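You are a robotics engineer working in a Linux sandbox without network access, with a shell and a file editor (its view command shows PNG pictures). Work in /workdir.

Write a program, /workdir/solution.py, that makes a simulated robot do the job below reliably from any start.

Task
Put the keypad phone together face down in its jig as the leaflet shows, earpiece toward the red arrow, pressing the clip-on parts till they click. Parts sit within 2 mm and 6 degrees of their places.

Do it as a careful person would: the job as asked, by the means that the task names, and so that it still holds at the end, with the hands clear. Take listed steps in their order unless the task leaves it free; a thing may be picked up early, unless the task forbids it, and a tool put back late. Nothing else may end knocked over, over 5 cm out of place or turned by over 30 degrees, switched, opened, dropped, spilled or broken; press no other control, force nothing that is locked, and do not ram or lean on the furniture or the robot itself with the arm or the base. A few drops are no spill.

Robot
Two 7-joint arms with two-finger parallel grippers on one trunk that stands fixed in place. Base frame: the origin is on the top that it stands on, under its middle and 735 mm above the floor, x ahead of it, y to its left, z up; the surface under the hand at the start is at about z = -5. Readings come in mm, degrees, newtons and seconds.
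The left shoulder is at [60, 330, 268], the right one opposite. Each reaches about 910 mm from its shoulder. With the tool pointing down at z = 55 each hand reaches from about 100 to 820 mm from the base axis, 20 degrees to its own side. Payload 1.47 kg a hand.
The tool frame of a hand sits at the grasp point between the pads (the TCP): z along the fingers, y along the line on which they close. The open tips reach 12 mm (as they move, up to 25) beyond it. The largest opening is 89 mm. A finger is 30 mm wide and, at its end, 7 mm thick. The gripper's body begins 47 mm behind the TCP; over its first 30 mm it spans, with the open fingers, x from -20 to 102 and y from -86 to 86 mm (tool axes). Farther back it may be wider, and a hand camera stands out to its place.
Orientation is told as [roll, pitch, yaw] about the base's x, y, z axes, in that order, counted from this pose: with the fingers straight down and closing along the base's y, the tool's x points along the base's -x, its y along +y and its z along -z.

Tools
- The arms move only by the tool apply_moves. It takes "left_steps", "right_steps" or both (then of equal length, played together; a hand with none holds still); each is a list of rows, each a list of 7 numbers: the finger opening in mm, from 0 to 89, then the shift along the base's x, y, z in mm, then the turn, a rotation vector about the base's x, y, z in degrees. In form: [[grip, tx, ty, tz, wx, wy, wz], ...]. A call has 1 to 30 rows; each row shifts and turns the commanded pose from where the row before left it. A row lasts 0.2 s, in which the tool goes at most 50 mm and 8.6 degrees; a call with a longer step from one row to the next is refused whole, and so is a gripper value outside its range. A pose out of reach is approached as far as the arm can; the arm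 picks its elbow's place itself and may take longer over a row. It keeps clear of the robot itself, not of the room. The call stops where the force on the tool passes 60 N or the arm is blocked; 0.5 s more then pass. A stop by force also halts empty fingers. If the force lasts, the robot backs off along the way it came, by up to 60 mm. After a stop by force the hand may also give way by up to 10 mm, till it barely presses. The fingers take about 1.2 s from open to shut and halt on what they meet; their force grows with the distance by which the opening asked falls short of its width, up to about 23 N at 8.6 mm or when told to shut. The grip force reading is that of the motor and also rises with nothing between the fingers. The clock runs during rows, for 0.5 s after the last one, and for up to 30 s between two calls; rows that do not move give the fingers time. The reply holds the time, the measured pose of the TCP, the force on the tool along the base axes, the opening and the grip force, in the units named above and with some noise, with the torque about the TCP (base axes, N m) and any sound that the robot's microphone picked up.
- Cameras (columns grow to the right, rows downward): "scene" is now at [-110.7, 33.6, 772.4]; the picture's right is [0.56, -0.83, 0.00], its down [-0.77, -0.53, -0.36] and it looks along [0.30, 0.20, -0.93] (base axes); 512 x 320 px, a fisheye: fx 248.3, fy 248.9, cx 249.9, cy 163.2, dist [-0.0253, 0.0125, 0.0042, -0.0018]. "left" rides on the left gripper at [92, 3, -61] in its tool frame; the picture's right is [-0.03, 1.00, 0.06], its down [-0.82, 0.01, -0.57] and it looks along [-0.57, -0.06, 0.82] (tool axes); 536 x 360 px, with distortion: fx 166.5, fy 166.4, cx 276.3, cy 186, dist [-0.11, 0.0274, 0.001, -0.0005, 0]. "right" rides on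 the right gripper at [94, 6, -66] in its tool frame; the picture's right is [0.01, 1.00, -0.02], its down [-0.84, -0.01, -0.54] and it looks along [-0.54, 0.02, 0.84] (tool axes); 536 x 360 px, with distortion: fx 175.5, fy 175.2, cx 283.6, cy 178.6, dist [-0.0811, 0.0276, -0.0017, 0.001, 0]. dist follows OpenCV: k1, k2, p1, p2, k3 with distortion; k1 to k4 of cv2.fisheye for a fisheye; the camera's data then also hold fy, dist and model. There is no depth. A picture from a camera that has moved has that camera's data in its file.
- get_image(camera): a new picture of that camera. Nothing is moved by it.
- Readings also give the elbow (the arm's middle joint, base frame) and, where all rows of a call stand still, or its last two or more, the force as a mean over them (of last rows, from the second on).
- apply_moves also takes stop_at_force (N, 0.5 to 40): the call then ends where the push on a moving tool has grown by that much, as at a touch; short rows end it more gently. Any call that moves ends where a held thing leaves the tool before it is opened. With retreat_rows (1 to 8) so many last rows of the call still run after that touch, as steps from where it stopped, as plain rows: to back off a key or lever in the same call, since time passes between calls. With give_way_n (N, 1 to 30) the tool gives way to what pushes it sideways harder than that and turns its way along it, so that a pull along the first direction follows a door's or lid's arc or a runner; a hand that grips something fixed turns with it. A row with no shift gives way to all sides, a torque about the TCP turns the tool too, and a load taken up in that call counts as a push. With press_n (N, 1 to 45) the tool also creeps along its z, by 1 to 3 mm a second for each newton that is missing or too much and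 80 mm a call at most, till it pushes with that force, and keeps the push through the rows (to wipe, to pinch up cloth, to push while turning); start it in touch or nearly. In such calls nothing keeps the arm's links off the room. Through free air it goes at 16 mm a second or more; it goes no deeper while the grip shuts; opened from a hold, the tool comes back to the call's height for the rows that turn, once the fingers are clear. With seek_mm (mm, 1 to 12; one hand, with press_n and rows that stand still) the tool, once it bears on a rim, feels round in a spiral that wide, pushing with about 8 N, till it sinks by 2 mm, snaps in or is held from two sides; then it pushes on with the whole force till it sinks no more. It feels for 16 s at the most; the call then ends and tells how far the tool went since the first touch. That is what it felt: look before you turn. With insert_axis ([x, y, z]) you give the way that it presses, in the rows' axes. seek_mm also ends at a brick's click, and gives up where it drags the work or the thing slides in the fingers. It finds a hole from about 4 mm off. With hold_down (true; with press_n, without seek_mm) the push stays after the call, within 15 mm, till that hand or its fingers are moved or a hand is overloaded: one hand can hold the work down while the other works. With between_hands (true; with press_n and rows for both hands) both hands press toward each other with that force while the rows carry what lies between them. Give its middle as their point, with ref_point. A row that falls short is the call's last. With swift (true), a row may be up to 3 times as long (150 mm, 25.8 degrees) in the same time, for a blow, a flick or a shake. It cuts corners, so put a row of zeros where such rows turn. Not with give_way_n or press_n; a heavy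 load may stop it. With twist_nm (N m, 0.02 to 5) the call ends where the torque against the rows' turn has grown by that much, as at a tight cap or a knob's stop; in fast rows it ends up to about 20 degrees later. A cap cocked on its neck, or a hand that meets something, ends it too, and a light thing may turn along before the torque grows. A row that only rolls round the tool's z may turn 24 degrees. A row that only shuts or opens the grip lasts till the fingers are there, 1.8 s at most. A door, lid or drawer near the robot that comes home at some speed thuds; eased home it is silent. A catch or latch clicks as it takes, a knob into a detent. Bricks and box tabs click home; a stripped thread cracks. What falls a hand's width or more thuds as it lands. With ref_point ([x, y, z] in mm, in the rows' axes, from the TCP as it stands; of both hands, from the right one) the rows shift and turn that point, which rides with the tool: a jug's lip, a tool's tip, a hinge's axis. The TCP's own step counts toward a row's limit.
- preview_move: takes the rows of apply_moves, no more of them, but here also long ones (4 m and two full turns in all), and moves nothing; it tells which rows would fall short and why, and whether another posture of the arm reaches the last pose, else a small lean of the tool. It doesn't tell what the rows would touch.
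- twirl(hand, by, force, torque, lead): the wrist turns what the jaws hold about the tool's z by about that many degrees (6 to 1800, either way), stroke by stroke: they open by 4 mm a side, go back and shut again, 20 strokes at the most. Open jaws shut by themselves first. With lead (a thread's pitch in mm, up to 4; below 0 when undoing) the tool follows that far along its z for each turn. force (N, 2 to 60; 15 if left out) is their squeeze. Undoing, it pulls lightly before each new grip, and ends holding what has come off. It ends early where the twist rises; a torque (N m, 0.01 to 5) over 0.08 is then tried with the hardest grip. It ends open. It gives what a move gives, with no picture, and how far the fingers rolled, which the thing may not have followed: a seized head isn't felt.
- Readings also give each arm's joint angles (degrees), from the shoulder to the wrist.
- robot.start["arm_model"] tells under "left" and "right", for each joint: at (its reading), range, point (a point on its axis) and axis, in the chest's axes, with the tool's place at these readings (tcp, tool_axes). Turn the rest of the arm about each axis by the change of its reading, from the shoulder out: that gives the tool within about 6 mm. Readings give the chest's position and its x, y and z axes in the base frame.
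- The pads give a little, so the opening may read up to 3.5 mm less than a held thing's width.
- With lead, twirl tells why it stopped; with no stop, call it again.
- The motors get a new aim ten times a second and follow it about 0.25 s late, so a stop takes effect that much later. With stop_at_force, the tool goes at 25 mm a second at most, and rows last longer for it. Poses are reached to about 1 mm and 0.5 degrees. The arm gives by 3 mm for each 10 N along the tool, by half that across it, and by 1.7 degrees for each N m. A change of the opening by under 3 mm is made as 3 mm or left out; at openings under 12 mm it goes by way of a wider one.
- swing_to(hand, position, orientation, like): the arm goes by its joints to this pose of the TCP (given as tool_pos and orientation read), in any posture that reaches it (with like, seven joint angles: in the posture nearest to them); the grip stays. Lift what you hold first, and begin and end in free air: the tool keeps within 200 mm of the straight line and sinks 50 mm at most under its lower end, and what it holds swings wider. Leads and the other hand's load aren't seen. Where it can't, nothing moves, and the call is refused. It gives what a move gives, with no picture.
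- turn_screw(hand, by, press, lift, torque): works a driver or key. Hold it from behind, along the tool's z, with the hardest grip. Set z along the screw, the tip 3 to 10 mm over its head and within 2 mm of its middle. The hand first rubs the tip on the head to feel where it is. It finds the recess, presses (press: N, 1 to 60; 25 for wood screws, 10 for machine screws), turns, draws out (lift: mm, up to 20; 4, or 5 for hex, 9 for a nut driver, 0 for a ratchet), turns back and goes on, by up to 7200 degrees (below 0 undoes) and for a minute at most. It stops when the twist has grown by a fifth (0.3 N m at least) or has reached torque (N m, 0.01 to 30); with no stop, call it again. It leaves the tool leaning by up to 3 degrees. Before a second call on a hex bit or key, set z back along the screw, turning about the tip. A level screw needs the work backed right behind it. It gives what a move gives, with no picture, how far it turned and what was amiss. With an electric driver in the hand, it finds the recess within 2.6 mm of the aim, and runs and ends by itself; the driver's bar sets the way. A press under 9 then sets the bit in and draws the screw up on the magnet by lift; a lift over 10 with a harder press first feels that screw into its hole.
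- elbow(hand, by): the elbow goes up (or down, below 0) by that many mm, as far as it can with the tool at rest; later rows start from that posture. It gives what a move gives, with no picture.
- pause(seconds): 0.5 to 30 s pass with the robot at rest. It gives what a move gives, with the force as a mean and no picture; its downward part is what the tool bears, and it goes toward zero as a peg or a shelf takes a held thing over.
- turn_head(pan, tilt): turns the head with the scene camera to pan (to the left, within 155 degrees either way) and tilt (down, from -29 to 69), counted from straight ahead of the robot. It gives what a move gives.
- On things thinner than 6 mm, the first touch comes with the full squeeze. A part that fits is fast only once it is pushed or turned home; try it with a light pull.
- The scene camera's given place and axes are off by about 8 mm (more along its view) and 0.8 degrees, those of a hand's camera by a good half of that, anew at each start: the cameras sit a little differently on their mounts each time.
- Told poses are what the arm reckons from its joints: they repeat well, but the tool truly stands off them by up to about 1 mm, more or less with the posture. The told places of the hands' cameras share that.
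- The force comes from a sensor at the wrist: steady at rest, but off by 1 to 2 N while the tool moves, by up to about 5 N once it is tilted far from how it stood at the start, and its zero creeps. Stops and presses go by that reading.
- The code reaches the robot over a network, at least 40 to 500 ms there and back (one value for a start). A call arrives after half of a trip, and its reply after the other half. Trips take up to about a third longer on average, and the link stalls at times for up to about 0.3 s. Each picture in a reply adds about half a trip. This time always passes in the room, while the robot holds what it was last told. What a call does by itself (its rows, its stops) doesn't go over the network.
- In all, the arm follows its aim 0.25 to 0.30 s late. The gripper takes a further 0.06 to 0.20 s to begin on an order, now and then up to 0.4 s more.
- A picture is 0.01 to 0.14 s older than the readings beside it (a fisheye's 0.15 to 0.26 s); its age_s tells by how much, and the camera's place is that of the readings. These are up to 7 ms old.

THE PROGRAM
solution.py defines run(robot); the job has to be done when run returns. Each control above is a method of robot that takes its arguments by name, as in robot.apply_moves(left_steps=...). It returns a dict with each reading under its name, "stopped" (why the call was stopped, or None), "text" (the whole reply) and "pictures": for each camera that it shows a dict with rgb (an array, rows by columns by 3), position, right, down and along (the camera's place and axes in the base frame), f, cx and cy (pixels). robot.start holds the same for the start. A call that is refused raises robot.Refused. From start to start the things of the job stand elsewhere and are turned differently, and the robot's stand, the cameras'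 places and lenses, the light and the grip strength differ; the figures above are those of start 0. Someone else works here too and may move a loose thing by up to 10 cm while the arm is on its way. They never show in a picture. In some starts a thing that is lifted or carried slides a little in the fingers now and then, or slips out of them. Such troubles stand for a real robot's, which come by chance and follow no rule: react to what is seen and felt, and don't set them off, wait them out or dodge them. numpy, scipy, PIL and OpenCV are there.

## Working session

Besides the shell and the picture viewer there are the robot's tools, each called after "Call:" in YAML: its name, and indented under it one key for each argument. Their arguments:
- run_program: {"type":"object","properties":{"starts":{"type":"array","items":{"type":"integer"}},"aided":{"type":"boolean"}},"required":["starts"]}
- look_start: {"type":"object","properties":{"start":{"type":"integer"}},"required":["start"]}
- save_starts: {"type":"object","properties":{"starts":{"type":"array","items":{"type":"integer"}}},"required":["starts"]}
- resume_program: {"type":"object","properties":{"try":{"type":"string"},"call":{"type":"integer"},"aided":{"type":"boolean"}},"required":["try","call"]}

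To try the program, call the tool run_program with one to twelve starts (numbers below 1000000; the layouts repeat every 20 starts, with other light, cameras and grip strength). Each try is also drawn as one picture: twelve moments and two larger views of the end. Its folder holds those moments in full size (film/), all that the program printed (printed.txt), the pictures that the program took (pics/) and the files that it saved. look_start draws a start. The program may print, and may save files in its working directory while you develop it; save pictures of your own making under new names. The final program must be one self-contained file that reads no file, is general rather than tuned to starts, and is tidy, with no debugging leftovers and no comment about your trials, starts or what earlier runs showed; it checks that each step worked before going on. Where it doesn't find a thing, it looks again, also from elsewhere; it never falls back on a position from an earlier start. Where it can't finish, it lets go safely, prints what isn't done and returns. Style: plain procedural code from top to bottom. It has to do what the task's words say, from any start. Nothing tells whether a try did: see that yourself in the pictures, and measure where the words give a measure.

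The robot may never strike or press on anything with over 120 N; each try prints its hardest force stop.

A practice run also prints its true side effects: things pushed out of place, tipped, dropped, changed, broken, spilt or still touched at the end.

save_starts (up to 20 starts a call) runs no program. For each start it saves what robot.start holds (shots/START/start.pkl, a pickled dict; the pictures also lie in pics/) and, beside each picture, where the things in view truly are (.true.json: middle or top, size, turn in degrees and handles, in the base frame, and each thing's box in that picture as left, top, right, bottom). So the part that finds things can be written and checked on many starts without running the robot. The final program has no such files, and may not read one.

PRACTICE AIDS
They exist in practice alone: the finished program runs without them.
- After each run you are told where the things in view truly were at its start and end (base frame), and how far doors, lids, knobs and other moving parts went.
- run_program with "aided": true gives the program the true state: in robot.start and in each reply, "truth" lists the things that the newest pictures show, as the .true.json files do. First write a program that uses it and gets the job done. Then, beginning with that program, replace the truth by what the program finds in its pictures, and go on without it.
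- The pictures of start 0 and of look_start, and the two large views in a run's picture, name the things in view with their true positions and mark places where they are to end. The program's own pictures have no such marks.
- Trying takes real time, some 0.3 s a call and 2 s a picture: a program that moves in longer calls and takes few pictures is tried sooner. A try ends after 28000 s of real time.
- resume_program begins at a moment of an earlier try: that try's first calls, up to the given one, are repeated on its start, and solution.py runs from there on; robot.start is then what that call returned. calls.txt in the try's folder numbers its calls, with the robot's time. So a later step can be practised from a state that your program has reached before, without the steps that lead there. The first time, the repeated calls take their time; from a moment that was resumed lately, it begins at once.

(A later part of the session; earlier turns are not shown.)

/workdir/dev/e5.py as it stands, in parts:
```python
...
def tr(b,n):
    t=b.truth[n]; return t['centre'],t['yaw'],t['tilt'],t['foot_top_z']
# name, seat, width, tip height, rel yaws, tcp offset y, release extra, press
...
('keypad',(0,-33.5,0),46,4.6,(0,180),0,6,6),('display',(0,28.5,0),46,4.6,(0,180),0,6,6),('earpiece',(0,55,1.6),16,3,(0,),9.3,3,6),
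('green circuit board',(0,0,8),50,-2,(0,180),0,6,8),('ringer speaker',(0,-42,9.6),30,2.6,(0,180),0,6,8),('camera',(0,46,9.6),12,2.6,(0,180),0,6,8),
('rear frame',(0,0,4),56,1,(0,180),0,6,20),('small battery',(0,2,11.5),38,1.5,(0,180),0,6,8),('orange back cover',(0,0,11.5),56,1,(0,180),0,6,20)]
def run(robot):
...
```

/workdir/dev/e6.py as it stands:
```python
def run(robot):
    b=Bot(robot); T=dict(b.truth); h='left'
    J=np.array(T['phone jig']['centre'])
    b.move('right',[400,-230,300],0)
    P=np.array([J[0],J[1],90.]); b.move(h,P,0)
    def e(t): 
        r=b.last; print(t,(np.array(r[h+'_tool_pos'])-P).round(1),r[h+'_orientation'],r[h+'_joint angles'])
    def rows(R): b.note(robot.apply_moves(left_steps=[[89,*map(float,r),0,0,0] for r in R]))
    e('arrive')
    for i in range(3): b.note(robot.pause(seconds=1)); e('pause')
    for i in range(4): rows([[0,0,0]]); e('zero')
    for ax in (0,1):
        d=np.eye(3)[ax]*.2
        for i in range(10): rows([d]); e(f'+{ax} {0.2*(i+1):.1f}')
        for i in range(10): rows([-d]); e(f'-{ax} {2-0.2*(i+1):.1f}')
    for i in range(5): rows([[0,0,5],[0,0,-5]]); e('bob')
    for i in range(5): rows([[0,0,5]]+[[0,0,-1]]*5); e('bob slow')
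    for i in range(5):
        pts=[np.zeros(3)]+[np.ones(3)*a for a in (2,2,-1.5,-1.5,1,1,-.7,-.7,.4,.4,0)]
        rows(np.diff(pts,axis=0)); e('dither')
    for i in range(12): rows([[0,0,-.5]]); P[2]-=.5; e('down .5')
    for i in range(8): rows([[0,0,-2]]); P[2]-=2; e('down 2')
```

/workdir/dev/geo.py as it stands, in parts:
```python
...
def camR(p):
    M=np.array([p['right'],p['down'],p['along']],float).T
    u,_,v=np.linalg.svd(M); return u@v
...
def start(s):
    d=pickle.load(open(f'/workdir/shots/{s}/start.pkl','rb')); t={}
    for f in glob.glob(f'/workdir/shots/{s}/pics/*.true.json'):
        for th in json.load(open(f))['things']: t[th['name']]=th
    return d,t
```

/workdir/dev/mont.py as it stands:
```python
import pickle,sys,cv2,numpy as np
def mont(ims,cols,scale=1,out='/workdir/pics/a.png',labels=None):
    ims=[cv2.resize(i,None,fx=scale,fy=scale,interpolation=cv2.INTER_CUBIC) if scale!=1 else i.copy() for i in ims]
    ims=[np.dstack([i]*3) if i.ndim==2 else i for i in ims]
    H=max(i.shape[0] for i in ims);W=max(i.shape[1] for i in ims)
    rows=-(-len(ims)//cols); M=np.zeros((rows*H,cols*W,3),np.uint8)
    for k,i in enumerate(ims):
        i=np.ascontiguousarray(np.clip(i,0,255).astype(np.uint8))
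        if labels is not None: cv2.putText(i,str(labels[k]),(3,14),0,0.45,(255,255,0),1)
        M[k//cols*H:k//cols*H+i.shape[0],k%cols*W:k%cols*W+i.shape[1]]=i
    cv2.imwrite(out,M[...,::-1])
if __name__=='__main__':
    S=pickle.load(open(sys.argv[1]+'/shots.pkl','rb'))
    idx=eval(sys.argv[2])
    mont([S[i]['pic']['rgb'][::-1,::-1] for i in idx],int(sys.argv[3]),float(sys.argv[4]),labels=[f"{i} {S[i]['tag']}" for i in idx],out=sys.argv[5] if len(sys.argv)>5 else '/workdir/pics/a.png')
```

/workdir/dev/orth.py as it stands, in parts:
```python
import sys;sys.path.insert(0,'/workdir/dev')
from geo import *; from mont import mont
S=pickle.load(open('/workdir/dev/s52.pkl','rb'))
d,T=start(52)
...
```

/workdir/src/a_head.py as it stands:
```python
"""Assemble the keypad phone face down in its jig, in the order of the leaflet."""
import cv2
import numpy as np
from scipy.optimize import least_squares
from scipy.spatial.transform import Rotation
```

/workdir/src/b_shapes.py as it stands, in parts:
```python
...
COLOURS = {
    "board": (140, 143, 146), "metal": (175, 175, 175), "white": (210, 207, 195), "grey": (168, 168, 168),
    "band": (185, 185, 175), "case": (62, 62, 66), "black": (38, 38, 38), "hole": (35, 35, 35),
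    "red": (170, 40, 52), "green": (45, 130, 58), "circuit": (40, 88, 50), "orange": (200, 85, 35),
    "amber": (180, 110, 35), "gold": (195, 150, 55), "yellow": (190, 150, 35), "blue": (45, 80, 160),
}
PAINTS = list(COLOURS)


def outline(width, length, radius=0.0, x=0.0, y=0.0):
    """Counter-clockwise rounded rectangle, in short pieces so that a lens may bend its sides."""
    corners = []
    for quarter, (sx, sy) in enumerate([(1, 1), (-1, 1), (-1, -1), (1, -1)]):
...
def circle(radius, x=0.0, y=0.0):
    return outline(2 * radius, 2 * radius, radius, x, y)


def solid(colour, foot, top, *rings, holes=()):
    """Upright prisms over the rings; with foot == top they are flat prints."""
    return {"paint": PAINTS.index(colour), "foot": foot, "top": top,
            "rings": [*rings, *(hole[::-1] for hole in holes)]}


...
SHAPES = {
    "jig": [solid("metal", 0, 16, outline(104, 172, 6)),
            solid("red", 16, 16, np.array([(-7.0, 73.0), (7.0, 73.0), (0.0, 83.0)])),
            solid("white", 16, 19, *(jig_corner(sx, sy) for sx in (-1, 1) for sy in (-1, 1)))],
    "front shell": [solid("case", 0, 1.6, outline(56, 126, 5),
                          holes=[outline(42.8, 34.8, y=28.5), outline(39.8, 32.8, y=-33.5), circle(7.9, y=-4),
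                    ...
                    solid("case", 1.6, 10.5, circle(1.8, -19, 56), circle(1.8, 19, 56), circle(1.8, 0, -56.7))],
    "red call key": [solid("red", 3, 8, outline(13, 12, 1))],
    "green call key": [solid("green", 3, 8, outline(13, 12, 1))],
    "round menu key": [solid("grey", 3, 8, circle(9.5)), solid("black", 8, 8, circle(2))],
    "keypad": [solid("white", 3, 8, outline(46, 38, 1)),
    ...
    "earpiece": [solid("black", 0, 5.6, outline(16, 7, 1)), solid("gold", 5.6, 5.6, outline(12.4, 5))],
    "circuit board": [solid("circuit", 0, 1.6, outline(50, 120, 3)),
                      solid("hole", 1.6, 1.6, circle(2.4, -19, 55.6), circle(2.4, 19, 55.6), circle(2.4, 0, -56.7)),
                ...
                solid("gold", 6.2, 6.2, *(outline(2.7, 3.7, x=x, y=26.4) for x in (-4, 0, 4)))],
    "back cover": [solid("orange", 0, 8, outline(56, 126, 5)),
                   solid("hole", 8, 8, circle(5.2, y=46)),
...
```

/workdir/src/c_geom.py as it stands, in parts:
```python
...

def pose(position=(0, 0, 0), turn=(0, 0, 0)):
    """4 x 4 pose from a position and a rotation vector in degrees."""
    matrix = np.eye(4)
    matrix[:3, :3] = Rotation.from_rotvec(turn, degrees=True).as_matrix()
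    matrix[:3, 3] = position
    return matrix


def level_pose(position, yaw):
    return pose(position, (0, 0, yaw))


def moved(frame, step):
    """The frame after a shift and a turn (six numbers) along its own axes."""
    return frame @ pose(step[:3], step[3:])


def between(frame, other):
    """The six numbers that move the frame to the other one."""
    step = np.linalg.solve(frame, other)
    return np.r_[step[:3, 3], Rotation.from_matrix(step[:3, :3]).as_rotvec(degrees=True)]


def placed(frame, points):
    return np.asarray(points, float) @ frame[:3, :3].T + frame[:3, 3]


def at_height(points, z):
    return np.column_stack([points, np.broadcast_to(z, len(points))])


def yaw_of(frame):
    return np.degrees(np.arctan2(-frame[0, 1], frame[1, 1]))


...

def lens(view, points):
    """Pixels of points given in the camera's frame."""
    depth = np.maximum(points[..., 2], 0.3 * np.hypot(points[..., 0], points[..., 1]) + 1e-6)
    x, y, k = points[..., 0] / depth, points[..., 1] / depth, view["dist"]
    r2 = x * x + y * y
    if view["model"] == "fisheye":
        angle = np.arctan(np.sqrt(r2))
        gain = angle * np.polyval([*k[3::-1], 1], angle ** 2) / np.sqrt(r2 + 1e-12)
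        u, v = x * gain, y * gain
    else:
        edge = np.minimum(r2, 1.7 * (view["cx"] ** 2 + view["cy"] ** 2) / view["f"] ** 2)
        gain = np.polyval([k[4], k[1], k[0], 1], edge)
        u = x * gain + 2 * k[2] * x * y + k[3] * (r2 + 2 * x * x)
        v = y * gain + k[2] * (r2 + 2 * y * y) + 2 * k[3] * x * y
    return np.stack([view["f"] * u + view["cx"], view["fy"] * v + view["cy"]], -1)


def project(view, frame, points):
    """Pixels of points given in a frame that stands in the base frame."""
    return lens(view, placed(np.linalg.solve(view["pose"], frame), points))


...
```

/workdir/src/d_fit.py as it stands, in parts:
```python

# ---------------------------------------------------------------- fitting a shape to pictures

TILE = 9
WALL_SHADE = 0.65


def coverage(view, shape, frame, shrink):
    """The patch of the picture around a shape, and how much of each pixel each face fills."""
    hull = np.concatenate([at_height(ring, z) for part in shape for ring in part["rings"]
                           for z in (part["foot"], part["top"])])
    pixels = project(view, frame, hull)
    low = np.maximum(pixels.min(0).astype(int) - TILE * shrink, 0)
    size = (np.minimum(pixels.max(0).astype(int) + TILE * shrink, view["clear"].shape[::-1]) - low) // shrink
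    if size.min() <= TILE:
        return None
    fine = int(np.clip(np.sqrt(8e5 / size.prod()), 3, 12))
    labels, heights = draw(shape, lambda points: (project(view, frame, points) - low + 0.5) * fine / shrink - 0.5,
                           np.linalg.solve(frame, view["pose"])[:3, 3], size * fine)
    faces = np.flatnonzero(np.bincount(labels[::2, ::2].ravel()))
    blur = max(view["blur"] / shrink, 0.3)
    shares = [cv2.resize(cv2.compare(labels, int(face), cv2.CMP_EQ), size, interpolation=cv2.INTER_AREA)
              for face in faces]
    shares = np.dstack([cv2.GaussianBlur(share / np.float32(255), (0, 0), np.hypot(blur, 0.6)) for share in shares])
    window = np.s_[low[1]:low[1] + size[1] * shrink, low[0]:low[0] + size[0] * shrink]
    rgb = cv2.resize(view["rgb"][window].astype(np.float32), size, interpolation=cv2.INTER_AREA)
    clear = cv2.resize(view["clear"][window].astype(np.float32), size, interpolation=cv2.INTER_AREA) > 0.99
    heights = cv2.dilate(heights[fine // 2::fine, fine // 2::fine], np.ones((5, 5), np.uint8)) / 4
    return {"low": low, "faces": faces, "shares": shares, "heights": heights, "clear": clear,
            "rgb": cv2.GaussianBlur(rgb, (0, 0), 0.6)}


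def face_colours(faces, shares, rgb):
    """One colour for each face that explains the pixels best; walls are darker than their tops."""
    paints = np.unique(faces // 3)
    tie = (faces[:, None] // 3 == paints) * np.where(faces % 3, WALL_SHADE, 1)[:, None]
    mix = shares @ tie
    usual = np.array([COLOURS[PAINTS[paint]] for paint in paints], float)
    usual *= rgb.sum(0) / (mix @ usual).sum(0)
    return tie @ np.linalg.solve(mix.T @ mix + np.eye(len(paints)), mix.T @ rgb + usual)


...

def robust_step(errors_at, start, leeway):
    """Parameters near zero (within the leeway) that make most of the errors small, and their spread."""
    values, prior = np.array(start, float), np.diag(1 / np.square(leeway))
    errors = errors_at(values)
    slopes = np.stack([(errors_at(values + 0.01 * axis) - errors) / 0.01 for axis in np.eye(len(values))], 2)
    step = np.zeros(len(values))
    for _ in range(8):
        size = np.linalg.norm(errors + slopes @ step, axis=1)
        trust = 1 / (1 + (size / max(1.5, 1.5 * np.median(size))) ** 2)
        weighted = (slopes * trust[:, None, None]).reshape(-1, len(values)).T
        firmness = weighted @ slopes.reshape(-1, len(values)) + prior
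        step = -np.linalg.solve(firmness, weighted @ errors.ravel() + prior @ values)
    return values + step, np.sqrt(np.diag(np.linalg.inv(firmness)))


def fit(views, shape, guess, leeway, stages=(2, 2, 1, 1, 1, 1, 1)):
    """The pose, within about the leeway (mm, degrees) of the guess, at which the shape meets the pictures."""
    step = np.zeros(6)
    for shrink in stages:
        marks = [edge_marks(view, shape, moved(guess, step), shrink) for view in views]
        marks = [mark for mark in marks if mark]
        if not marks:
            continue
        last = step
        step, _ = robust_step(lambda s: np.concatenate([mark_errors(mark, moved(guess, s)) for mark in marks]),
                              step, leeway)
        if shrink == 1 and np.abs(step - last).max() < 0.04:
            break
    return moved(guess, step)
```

```bash
cd /workdir
python3 - <<'EOF'
import re
s=open('src/c_geom.py').read()
s=s[:s.index('def project(')]
s+='''def project(view, points):
    """Pixels of points given in the base frame."""
    return lens(view, (points - view["pose"][:3, 3]) @ view["pose"][:3, :3])


def draw(things, to_pixels, eye, size):
    """Face labels of (name, pose) things seen from the eye.

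    A label is 3 * paint, + 1 or 2 on side walls, + OWN on the last thing. Walls are cut into slices,
    and slices and lids are painted from the lowest up, so that the nearer ones hide the farther.
    """
    layers = []
    for index, (name, frame) in enumerate(things):
        sight = placed(np.linalg.inv(frame), eye)
        level = middle_of(name, frame)[2] + abs(SIZES[name][2] / 2 - sight[2])
        for part in SHAPES[name]:
            label = 3 * part["paint"] + OWN * (index == len(things) - 1)
            cuts = np.linspace(part["foot"], part["top"], 1 + int(np.ceil((part["top"] - part["foot"]) / 2.5)))
            ring, following = part["points"], part["following"]
            pixels = to_pixels(placed(frame, np.stack([at_height(ring, z) for z in cuts])))
            pixels = np.round(pixels * 16).astype(np.int32)
            side, line = ring[following] - ring, sight[:2] - ring
            facing = side[:, 1] * line[:, 0] > side[:, 0] * line[:, 1]
            across = np.abs(side[:, 0]) > np.abs(side[:, 1])
            for lower, upper, z in zip(pixels, pixels[1:], (cuts[1:] + cuts[:-1]) / 2):
                walls = np.stack([upper, upper[following], lower[following], lower], 1)
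                layers.append((level - abs(z - sight[2]), walls[facing & across], label + 1))
                layers.append((level - abs(z - sight[2]), walls[facing & ~across], label + 2))
            if not part["foot"] <= sight[2] <= part["top"]:
                end = -1 if sight[2] > part["top"] else 0
                if end or len(cuts) > 1:
                    layers.append((level - abs(cuts[end] - sight[2]), np.split(pixels[end], part["breaks"]), label))
    labels = np.zeros(size[::-1], np.uint8)
    for _, polygons, label in sorted(layers, key=lambda layer: layer[0]):
        if len(polygons):
            cv2.fillPoly(labels, polygons, label)
    return labels
'''
s=s.replace('''def lens(view''','''def middle_of(name, frame):
    return placed(frame, (0, 0, SIZES[name][2] / 2))


def lens(view''')
open('src/c_geom.py','w').write(s)
s=open('src/b_shapes.py').read()
s=s.replace('''    return {"paint": PAINTS.index(colour), "foot": foot, "top": top,
            "rings": [*rings, *(hole[::-1] for hole in holes)]}
''','''    rings = [*rings, *(hole[::-1] for hole in holes)]
    ends = np.cumsum([len(ring) for ring in rings])
    following = np.concatenate([np.roll(indices, -1) for indices in np.split(np.arange(ends[-1]), ends[:-1])])
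    return {"paint": PAINTS.index(colour), "foot": foot, "top": top,
            "points": np.concatenate(rings), "following": following, "breaks": ends[:-1]}


def edge_points(shape):
    """Points along the edges of a shape, 2 mm apart at most."""
    points = [(*(a + (b - a) * share), z)
              for part in shape for a, b in zip(part["points"], part["points"][part["following"]])
              for share in np.arange(0, 1, 2 / np.linalg.norm(b - a)) for z in {part["foot"], part["top"]}]
    return np.array(points)
''')
s=s.replace('PAINTS = list(COLOURS)\n','PAINTS = list(COLOURS)\nOWN = 3 * len(PAINTS)\nWALL_SHADE = 0.6\nPALETTE = np.array([np.multiply(colour, shade) for colour in 2 * list(COLOURS.values())\n                    for shade in (1, WALL_SHADE, WALL_SHADE)], np.float32)\n')
s=s.replace('[solid("red", 3, 8, outline(13, 12, 1))]','[solid("red", 0, 3, outline(9, 8, 1)), solid("red", 3, 8, outline(13, 12, 1))]')
s=s.replace('[solid("green", 3, 8, outline(13, 12, 1))]','[solid("green", 0, 3, outline(9, 8, 1)), solid("green", 3, 8, outline(13, 12, 1))]')
s=s.replace('[solid("grey", 3, 8, circle(9.5)),','[solid("grey", 0, 3, circle(7.5)), solid("grey", 3, 8, circle(9.5)),\n                      ')
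s+='''EDGES = {name: edge_points(shape) for name, shape in SHAPES.items()}
SIZES = {name: points.max(0) * (2, 2, 1) for name, points in EDGES.items()}
'''
open('src/b_shapes.py','w').write(s)
s=open('src/a_head.py').read().replace('from scipy.optimize import least_squares\n','from scipy.spatial import cKDTree\n'); open('src/a_head.py','w').write(s)
s=open('src/d_fit.py').read()
tail=s[s.index('def robust_step'):s.index('def fit(')]
open('src/d_fit.py','w').write('''

# ---------------------------------------------------------------- fitting a shape to pictures

TILE = 4


def coverage(view, things, low, size, shrink):
    """The faces that things show in a window of the picture, and how much of each pixel they fill."""
    fine = int(np.clip(np.sqrt(5e5 / size.prod()), 3, 8))
    labels = draw(things, lambda points: (project(view, points) - low + 0.5) * fine / shrink - 0.5,
                  view["pose"][:3, 3], size * fine)
    faces = np.flatnonzero(np.bincount(labels[::3, ::3].ravel()))
    blur = np.hypot(view["blur"] / shrink, 0.6)
    shares = [cv2.resize(cv2.compare(labels, int(face), cv2.CMP_EQ), size, interpolation=cv2.INTER_AREA)
              for face in faces]
    return faces, np.stack([cv2.GaussianBlur(share / np.float32(255), (0, 0), blur) for share in shares])


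def edge_tiles(view, name, frame, around, shrink):
    """Small tiles along the edges of a part: their pixels and the faces that should show in them."""
    pixels = project(view, placed(frame, EDGES[name]))
    low = np.maximum(pixels.min(0).astype(int) - 2 * TILE * shrink, 0)
    size = (np.minimum(pixels.max(0).astype(int) + 3 * TILE * shrink, view["clear"].shape[::-1]) - low) // shrink
    if size.min() < 4 * TILE:
        return None
    faces, shares = coverage(view, [*around, (name, frame)], low, size, shrink)
    window = np.s_[low[1]:low[1] + size[1] * shrink, low[0]:low[0] + size[0] * shrink]
    rgb, clear = (cv2.resize(view[key][window].astype(np.float32), size, interpolation=cv2.INTER_AREA)
                  for key in ("rgb", "clear"))
    own = shares[faces >= OWN]
    mixed = (1 - (own ** 2).sum(0) - (1 - own.sum(0)) ** 2) * (clear > 0.99)

    rim, cell = TILE + 1, int(np.clip(np.sqrt(size.prod()) / 22, 3, 7))
    nx, ny = (size - 2 * rim) // cell
    cells = mixed[rim:rim + ny * cell, rim:rim + nx * cell].reshape(ny, cell, nx, cell).swapaxes(1, 2)
    row, column = np.nonzero(cells.max((2, 3)) > 0.4)
    if len(row) < 3:
        return None
    best = cells[row, column].reshape(len(row), -1).argmax(1)
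    row, column = row * cell + best // cell + rim, column * cell + best % cell + rim

    dy, dx = np.mgrid[-TILE:TILE + 1, -TILE:TILE + 1].reshape(2, -1)
    y, x = row[:, None] + dy, column[:, None] + dx
    weight = ((clear[y, x] > 0.99) * np.exp(-(dx ** 2 + dy ** 2) / (2 * TILE ** 2)))[..., None].astype(np.float32)
    chief = np.argsort(-shares[:, y[:, ::2], x[:, ::2]].sum(2), axis=0)[:7].T
    steps = np.arange(-rim, rim + 1)
    blocks = shares[chief[:, None, None], (row[:, None] + steps)[..., None, None],
                    (column[:, None] + steps)[:, None, :, None]]
    inner, across, down = (block.reshape(len(row), len(dx), -1) for block in (
        blocks[:, 1:-1, 1:-1], (blocks[:, 1:-1, 2:] - blocks[:, 1:-1, :-2]) / 2,
        (blocks[:, 2:, 1:-1] - blocks[:, :-2, 1:-1]) / 2))
    is_own = (faces[chief] >= OWN)[:, None]
    behind = inner * ~is_own / ((inner * ~is_own).sum(2, keepdims=True) + 1e-4)
    slopes = [(behind * (slope * is_own).sum(2, keepdims=True) - slope * is_own) * weight for slope in (across, down)]

    distances = np.linalg.norm(placed(frame, EDGES[name]) - view["pose"][:3, 3], axis=1)
    centres = low + (np.column_stack([column, row]) + 0.5) * shrink - 0.5
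    nearest = cKDTree(at_height(pixels, np.sqrt(distances - distances.min()))).query(at_height(centres, 0))[1]
    return {"faces": faces[chief], "weight": weight, "shares": inner * weight, "slopes": slopes,
            "rgb": cv2.GaussianBlur(rgb, (0, 0), 0.6)[y, x] * weight, "points": EDGES[name][nearest]}


def face_colours(tiles):
    """For the faces of each tile, the colours that explain all tiles best; walls are darker than tops."""
    paints = np.unique(tiles["faces"] // 3)
    tie = (tiles["faces"][..., None] // 3 == paints) * np.where(tiles["faces"] % 3, WALL_SHADE, 1)[..., None]
    mix, rgb = (tiles["shares"] @ tie.astype(np.float32)).reshape(-1, len(paints)), tiles["rgb"].reshape(-1, 3)
    usual = PALETTE[3 * paints] * rgb.sum(0) / (mix @ PALETTE[3 * paints]).sum(0)
    return (tie @ np.linalg.solve(mix.T @ mix + np.eye(len(paints)), mix.T @ rgb + usual)).astype(np.float32)


def tones(rgb):
    """Brightness and two hues, on a scale where a change of the light only adds a constant."""
    return np.log(rgb + np.float32(25)) @ np.array([[1, 2, 1], [1, -2, 1], [1, 0, -2]], np.float32) / 3


def likeness(tiles):
    """How much the tiles look like the drawn part: about 0.8 where it is, under 0.5 where it isn't."""
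    weight = tiles["weight"]
    seen, drawn = (tones(rgb / (weight + 1e-6)) for rgb in (tiles["rgb"], tiles["shares"] @ PALETTE[tiles["faces"]]))
    weight = weight ** 2 / (weight ** 2).sum(1, keepdims=True)
    seen, drawn = (values - (values * weight).sum(1, keepdims=True) for values in (seen, drawn))
    contrast, found = (np.sqrt((values ** 2 * weight).sum((1, 2))) + 1e-4 for values in (drawn, seen))
    match = (seen * drawn * weight).sum((1, 2)) / contrast / np.maximum(found, 0.4 * contrast)
    return np.average(match, weights=np.minimum(contrast, 0.3) ** 2)


def edge_marks(view, name, frame, around=(), shrink=1):
    """Compare the drawn part with the picture, tile by tile.

    Each tile has colours of its own, so shade and glare do little harm. It yields a point of the
    part, the pixel where that point is seen, and a 2 x 2 weight (the inverse of its uncertainty).
    """
    tiles = edge_tiles(view, name, frame, around, shrink)
    if tiles is None:
        return None
    shares, rgb, count = tiles["shares"], tiles["rgb"], len(tiles["rgb"])
    usual = face_colours(tiles)
    stiffness = np.eye(usual.shape[1], dtype=np.float32) * (32 / (np.abs(usual).max(2, keepdims=True) + 24)) ** 2
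    solver = np.linalg.inv(shares.swapaxes(1, 2) @ shares + stiffness) @ shares.swapaxes(1, 2)
    colours = usual + solver @ (rgb - shares @ usual)
    rest = (rgb - shares @ colours).reshape(count, -1, 1)
    slopes = [slope @ colours for slope in tiles["slopes"]]
    free = np.stack([(slope - shares @ (solver @ slope)).reshape(count, -1) for slope in slopes], 2)
    slopes = np.stack([slope.reshape(count, -1) for slope in slopes], 1)

    firmness, area = slopes @ free, 3 * (tiles["weight"] ** 2).sum(1, keepdims=True)
    damping = 0.02 * np.trace(firmness, axis1=1, axis2=2)[:, None, None] + (rest ** 2).sum(1, keepdims=True) / area + 1
    shift = np.linalg.solve(firmness + damping * np.eye(2), slopes @ rest)
    noise = ((rest - free @ shift) ** 2).sum(1) / area[:, 0] + 1
    values, axes = np.linalg.eigh(firmness)
    values = np.maximum(values - 0.05 * values[:, 1:], 1e-6) / (20 * noise)
    sureness = np.sqrt(values / (1 + 0.12 ** 2 * values)) / shrink
    return {"view": view, "points": tiles["points"], "weights": sureness[..., None] * axes.swapaxes(1, 2),
            "pixels": project(view, placed(frame, tiles["points"])) + shrink * shift[..., 0],
            "noise": np.log(noise).mean()}


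def mark_errors(marks, frame, view=None):
    offsets = project(view or marks["view"], placed(frame, marks["points"])) - marks["pixels"]
    return (marks["weights"] @ offsets[..., None])[..., 0]


'''+tail+'''def fit(views, name, guess, leeway, around=(), stages=(2, 2, 1, 1, 1, 1, 1)):
    """The pose, within about the leeway (mm, degrees) of the guess, at which the part meets the pictures."""
    pivot = level_pose(middle_of(name, guess), yaw_of(guess))
    inside, step = np.linalg.solve(pivot, guess), np.zeros(6)
    for shrink in stages:
        marks = [edge_marks(view, name, moved(pivot, step) @ inside, around, shrink) for view in views]
        marks = [mark for mark in marks if mark]
        if not marks:
            continue
        last = step
        step, _ = robust_step(lambda s: np.concatenate([mark_errors(mark, moved(pivot, s) @ inside) for mark in marks]),
                              step, leeway)
        if shrink == 1 and np.abs((step - last) * (1, 1, 1, *[SIZES[name].max() / 115] * 3)).max() < 0.04:
            break
    return moved(pivot, step) @ inside


def agreement(views, name, frame, around=(), shrink=1):
    """The mean likeness of a part over the views that show it."""
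    tiles = [edge_tiles(view, name, frame, around, shrink) for view in views]
    return np.mean([likeness(tile) for tile in tiles if tile] or [0])
''')
EOF
cat > dev/lib.py <<'EOF'
import sys,glob,pickle,time,json,os
os.environ.setdefault('OMP_NUM_THREADS','1'); os.environ.setdefault('OPENBLAS_NUM_THREADS','1')
sys.path.insert(0,'/workdir/dev')
for _f in sorted(glob.glob('/workdir/src/*.py')): exec(compile(open(_f).read(),_f,'exec'))
from mont import mont
import geo
cv2.setNumThreads(1)
np.set_printoptions(precision=2,suppress=True,linewidth=170)
TN={'jig':'phone jig','circuit board':'green circuit board','battery':'small battery','back cover':'orange back cover'}
def true_pose(T,n):
    t=T[TN.get(n,n)]; return level_pose([*t['centre'][:2],t['foot_top_z'][0]],t['yaw'])
def mkview(p,blur=0.7):
    v={k:p[k] for k in('rgb','f','fy','cx','cy','dist','model')}; P=np.eye(4); P[:3,:3]=geo.camR(p); P[:3,3]=p['position']
    v['pose']=P; v['blur']=blur; v['clear']=np.ones(p['rgb'].shape[:2],bool); return v
def overlay(view,name,frame,around=(),N=400,marks=True,gain=1.3,margin=12,lines=True):
    px=project(view,placed(frame,EDGES[name]))
    px=np.clip(px,0,[536,360]); lo=px.min(0)-margin; hi=px.max(0)+margin; k=N/(hi-lo).max(); lo=(lo+hi)/2-N/k/2
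    im=cv2.warpAffine(view['rgb'],np.array([[k,0,-k*lo[0]],[0,k,-k*lo[1]]]),(N,N),flags=cv2.INTER_CUBIC)
    cl=cv2.warpAffine(view['clear'].astype(np.uint8),np.array([[k,0,-k*lo[0]],[0,k,-k*lo[1]]]),(N,N))
    im=np.clip(im*gain,0,255).astype(np.uint8); im[cl==0]=im[cl==0]*0.8+np.array([0,0,50])
    if lines:
        lab=draw([*around,(name,frame)],lambda p:(project(view,p)-lo)*k,view['pose'][:3,3],np.array([N,N]))
        e=(lab!=np.roll(lab,1,0))|(lab!=np.roll(lab,1,1)); o=cv2.dilate((lab>=OWN).astype(np.uint8),np.ones((3,3)))>0
        im[e&o]=im[e&o]*0.4+np.array([0,150,150]); im[e&~o]=im[e&~o]*0.6+np.array([90,0,90])
    m=edge_marks(view,name,frame,around) if marks and lines else None
    if m:
        a=project(view,placed(frame,m['points']))
        for p,q,w in zip(a,m['pixels'],m['weights']):
            s=np.linalg.norm(w[1])
            if s>2: cv2.line(im,tuple(((p-lo)*k).astype(int)),tuple(((p-lo)*k+(q-p)*25).astype(int)),(255,0,0) if s>5 else (255,255,0),1)
    return np.ascontiguousarray(im[::-1,::-1])
EOF
cat > dev/t1.py <<'EOF'
from lib import *
S=pickle.load(open('/workdir/dev/s52.pkl','rb')); d,T=geo.start(52)
mx=np.percentile([s['pic']['rgb'].mean(2) for s in S[::3]],85,axis=0); clear=cv2.dilate((mx<70).astype(np.uint8),np.ones((9,9)))==0
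V=[dict(mkview(s['pic']),clear=clear,tag=s['tag']) for s in S]
if __name__=='__main__':
  ims=[]
  for n in SHAPES:
    vs=[v for v in V if v['tag']==TN.get(n,n)]; t=time.time(); G=true_pose(T,n)
    F=fit(vs,n,G,[5,5,5,3,3,5]); t=time.time()-t
    one=np.array([between(F,fit([v],n,moved(F,[1,-1,0,0,0,1]),[5,5,.001,.001,.001,5]))[[0,1,5]] for v in vs])
    print(n,between(G,F),'single rms',np.sqrt((one**2).mean(0)),'t',round(t/len(vs),2),np.array([agreement(vs,n,moved(F,s)) for s in ([0]*6,[1,1,0,0,0,0],[3,3,0,0,0,0],[0,0,0,0,0,180])]))
    if n in('jig','keypad'): print([round(np.mean([edge_marks(dict(v,blur=b),n,F)['noise'] for v in vs]),3) for b in (0,.3,.5,.7,.9,1.1)])
    ims.append(overlay(vs[1],n,F))
  mont(ims,4)
EOF
python3 dev/t1.py
```

```text
jig [ 0.06 -0.19 -0.43  0.82 -0.52 -0.23] single rms [1.22 1.05 1.15] t 0.05 [ 0.02  0.01 -0.02  0.02]Traceback (most recent call last):
  File "/workdir/dev/t1.py", line 12, in <module>
    if n in('jig','keypad'): print([round(np.mean([edge_marks(dict(v,blur=b),n,F)['noise'] for v in vs]),3) for b in (0,.3,.5,.7,.9,1.1)])
                                                   ~~~~~~~~~~~~~~~~~~~~~~~~~~~~~~^^^^^^^^^
TypeError: 'NoneType' object is not subscriptable
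```

```bash
cd /workdir && sed -i 's/cv2.fillPoly(labels, polygons, label)/cv2.fillPoly(labels, polygons, label, shift=4)/' src/c_geom.py && python3 dev/t1.py
```

```text
jig [ 0.3   0.56 -0.62 -0.1   0.03  0.12] single rms [0.28 0.3  0.13] t 0.15 [ 0.67  0.49 -0.03  0.5 ]
[np.float64(3.699), np.float64(3.539), np.float64(3.308), np.float64(3.06), np.float64(2.876), np.float64(2.825)]
front shell [-0.4  -0.4   0.37  0.07 -0.09 -0.29] single rms [0.14 0.19 0.05] t 0.07 [0.55 0.28 0.13 0.33]
red call key [ 0.76  0.72 -0.28  1.53 -0.96  0.39] single rms [0.13 0.12 0.66] t 0.02 [0.91 0.63 0.07 0.91]
green call key [ 0.13  0.82 -0.33  0.35 -0.14  0.3 ] single rms [0.08 0.16 0.25] t 0.02 [0.9  0.59 0.07 0.9 ]
round menu key [ 0.34  0.31 -0.14  1.85  1.53  1.22] single rms [0.17 0.2  4.92] t 0.06 [ 0.72  0.38 -0.05  0.72]
keypad [ 0.76  0.41 -0.15  0.08  0.01  0.12] single rms [0.18 0.15 0.05] t 0.03 [ 0.95  0.38 -0.15  0.57]
[np.float64(3.804), np.float64(3.546), np.float64(3.176), np.float64(2.743), np.float64(2.478), np.float64(2.563)]
display [ 0.06  0.83 -0.34 -0.23 -0.03  0.32] single rms [0.14 0.13 0.17] t 0.05 [0.82 0.52 0.04 0.06]
earpiece [0.21 0.61 0.01 0.78 1.09 0.33] single rms [0.68 0.44 1.01] t 0.03 [0.91 0.33 0.   0.91]
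circuit board [-0.44  0.14  0.26  0.09 -0.18  0.15] single rms [0.19 0.22 0.07] t 0.09 [ 0.81  0.46 -0.04  0.42]
ringer speaker [-0.14 -0.23 -0.05 -0.55 -0.27  0.04] single rms [0.1  0.12 0.25] t 0.03 [ 0.87  0.43 -0.14  0.87]
camera [1.02 0.41 0.24 0.33 0.2  0.84] single rms [0.27 0.56 3.51] t 0.03 [0.91 0.29 0.02 0.91]
rear frame [-0.52  0.29 -0.29  0.07 -0.09  0.3 ] single rms [0.37 0.17 0.26] t 0.13 [0.56 0.42 0.04 0.37]
battery [ 0.32  0.78  0.09  0.17  0.62 -0.42] single rms [0.13 0.19 0.11] t 0.06 [ 0.89  0.54 -0.06  0.45]
back cover [-0.7   0.7   0.28 -0.15  0.17  0.41] single rms [0.06 0.18 0.05] t 0.06 [0.76 0.51 0.17 0.58]
```

View /workdir/pics/a.png

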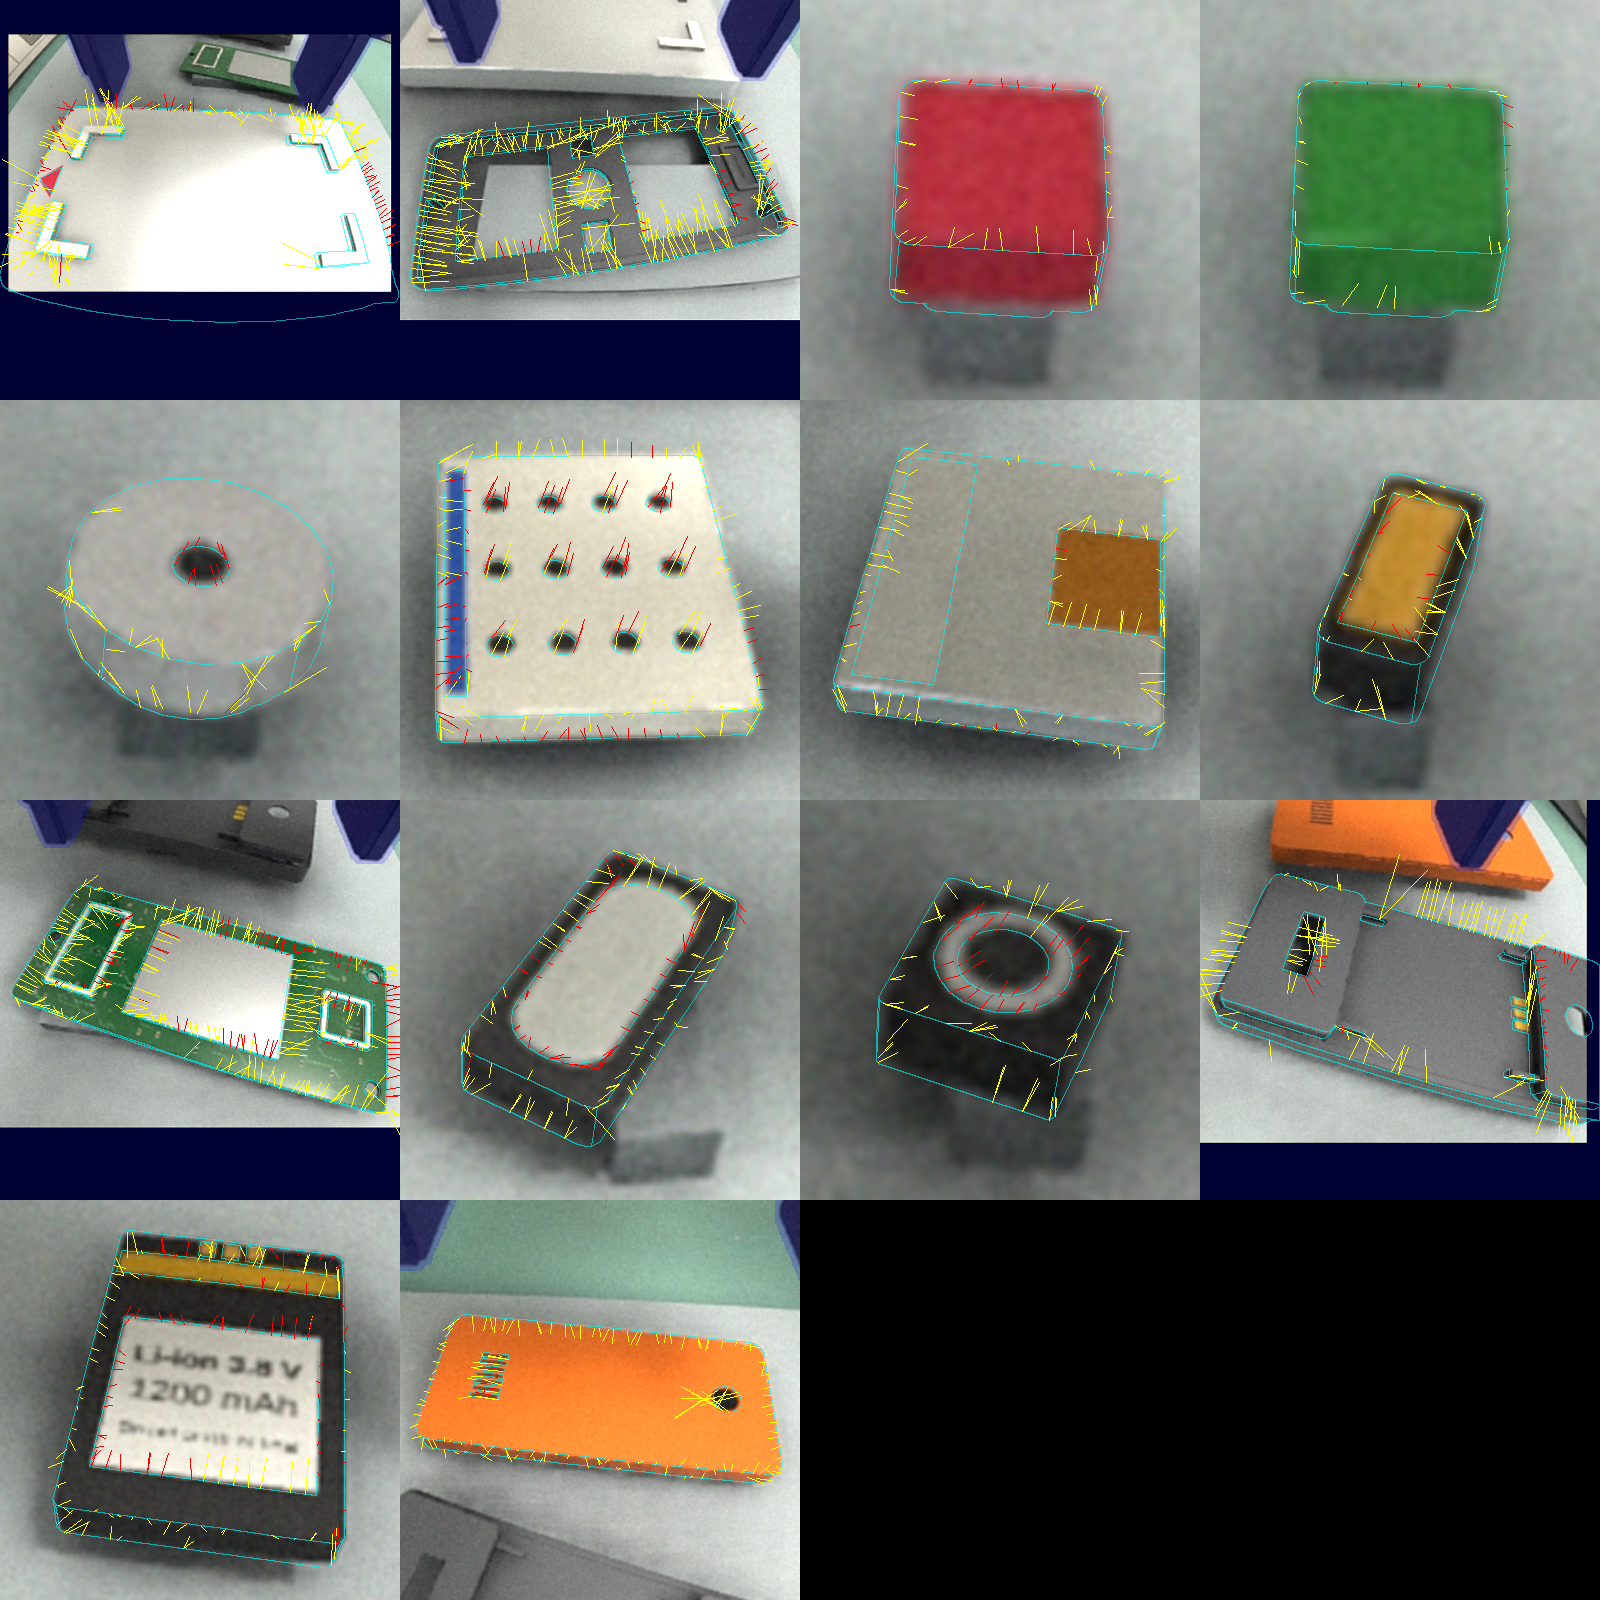

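```bash
cd /workdir && cat > /tmp/v.py <<'EOF'
import sys; sys.path.insert(0,'/workdir/dev')
from t1 import *
ims=[]
def crop(v,F,p,R=95,k=2.8,g=2.0):
    c=project(v,placed(F,p)); im=cv2.warpAffine(v['rgb'],np.array([[k,0,-k*(c[0]-R)],[0,k,-k*(c[1]-R*.75)]]),(int(2*R*k),int(1.5*R*k)),flags=cv2.INTER_CUBIC).astype(np.float32)
    im=im+1.2*(im-cv2.GaussianBlur(im,(0,0),4)); return np.clip(im*g,0,255)[::-1,::-1]
for n,ps in (('front shell',[(0,50,3),(0,-4,2)]),('rear frame',[(0,35,8),(0,-35,8)])):
    F=true_pose(T,n); vs=[v for v in V if v['tag']==n]
    for p in ps:
        ok=[v for v in vs if (abs(project(v,placed(F,p))-[268,150])<[190,100]).all()]
        ok.sort(key=lambda v:np.linalg.norm(v['pose'][:3,3]-placed(F,p)))
        ims+=[crop(v,F,p) for v in ok[:3]]
mont(ims,3)
EOF
python3 /tmp/v.py
```

```text
(no output)
```

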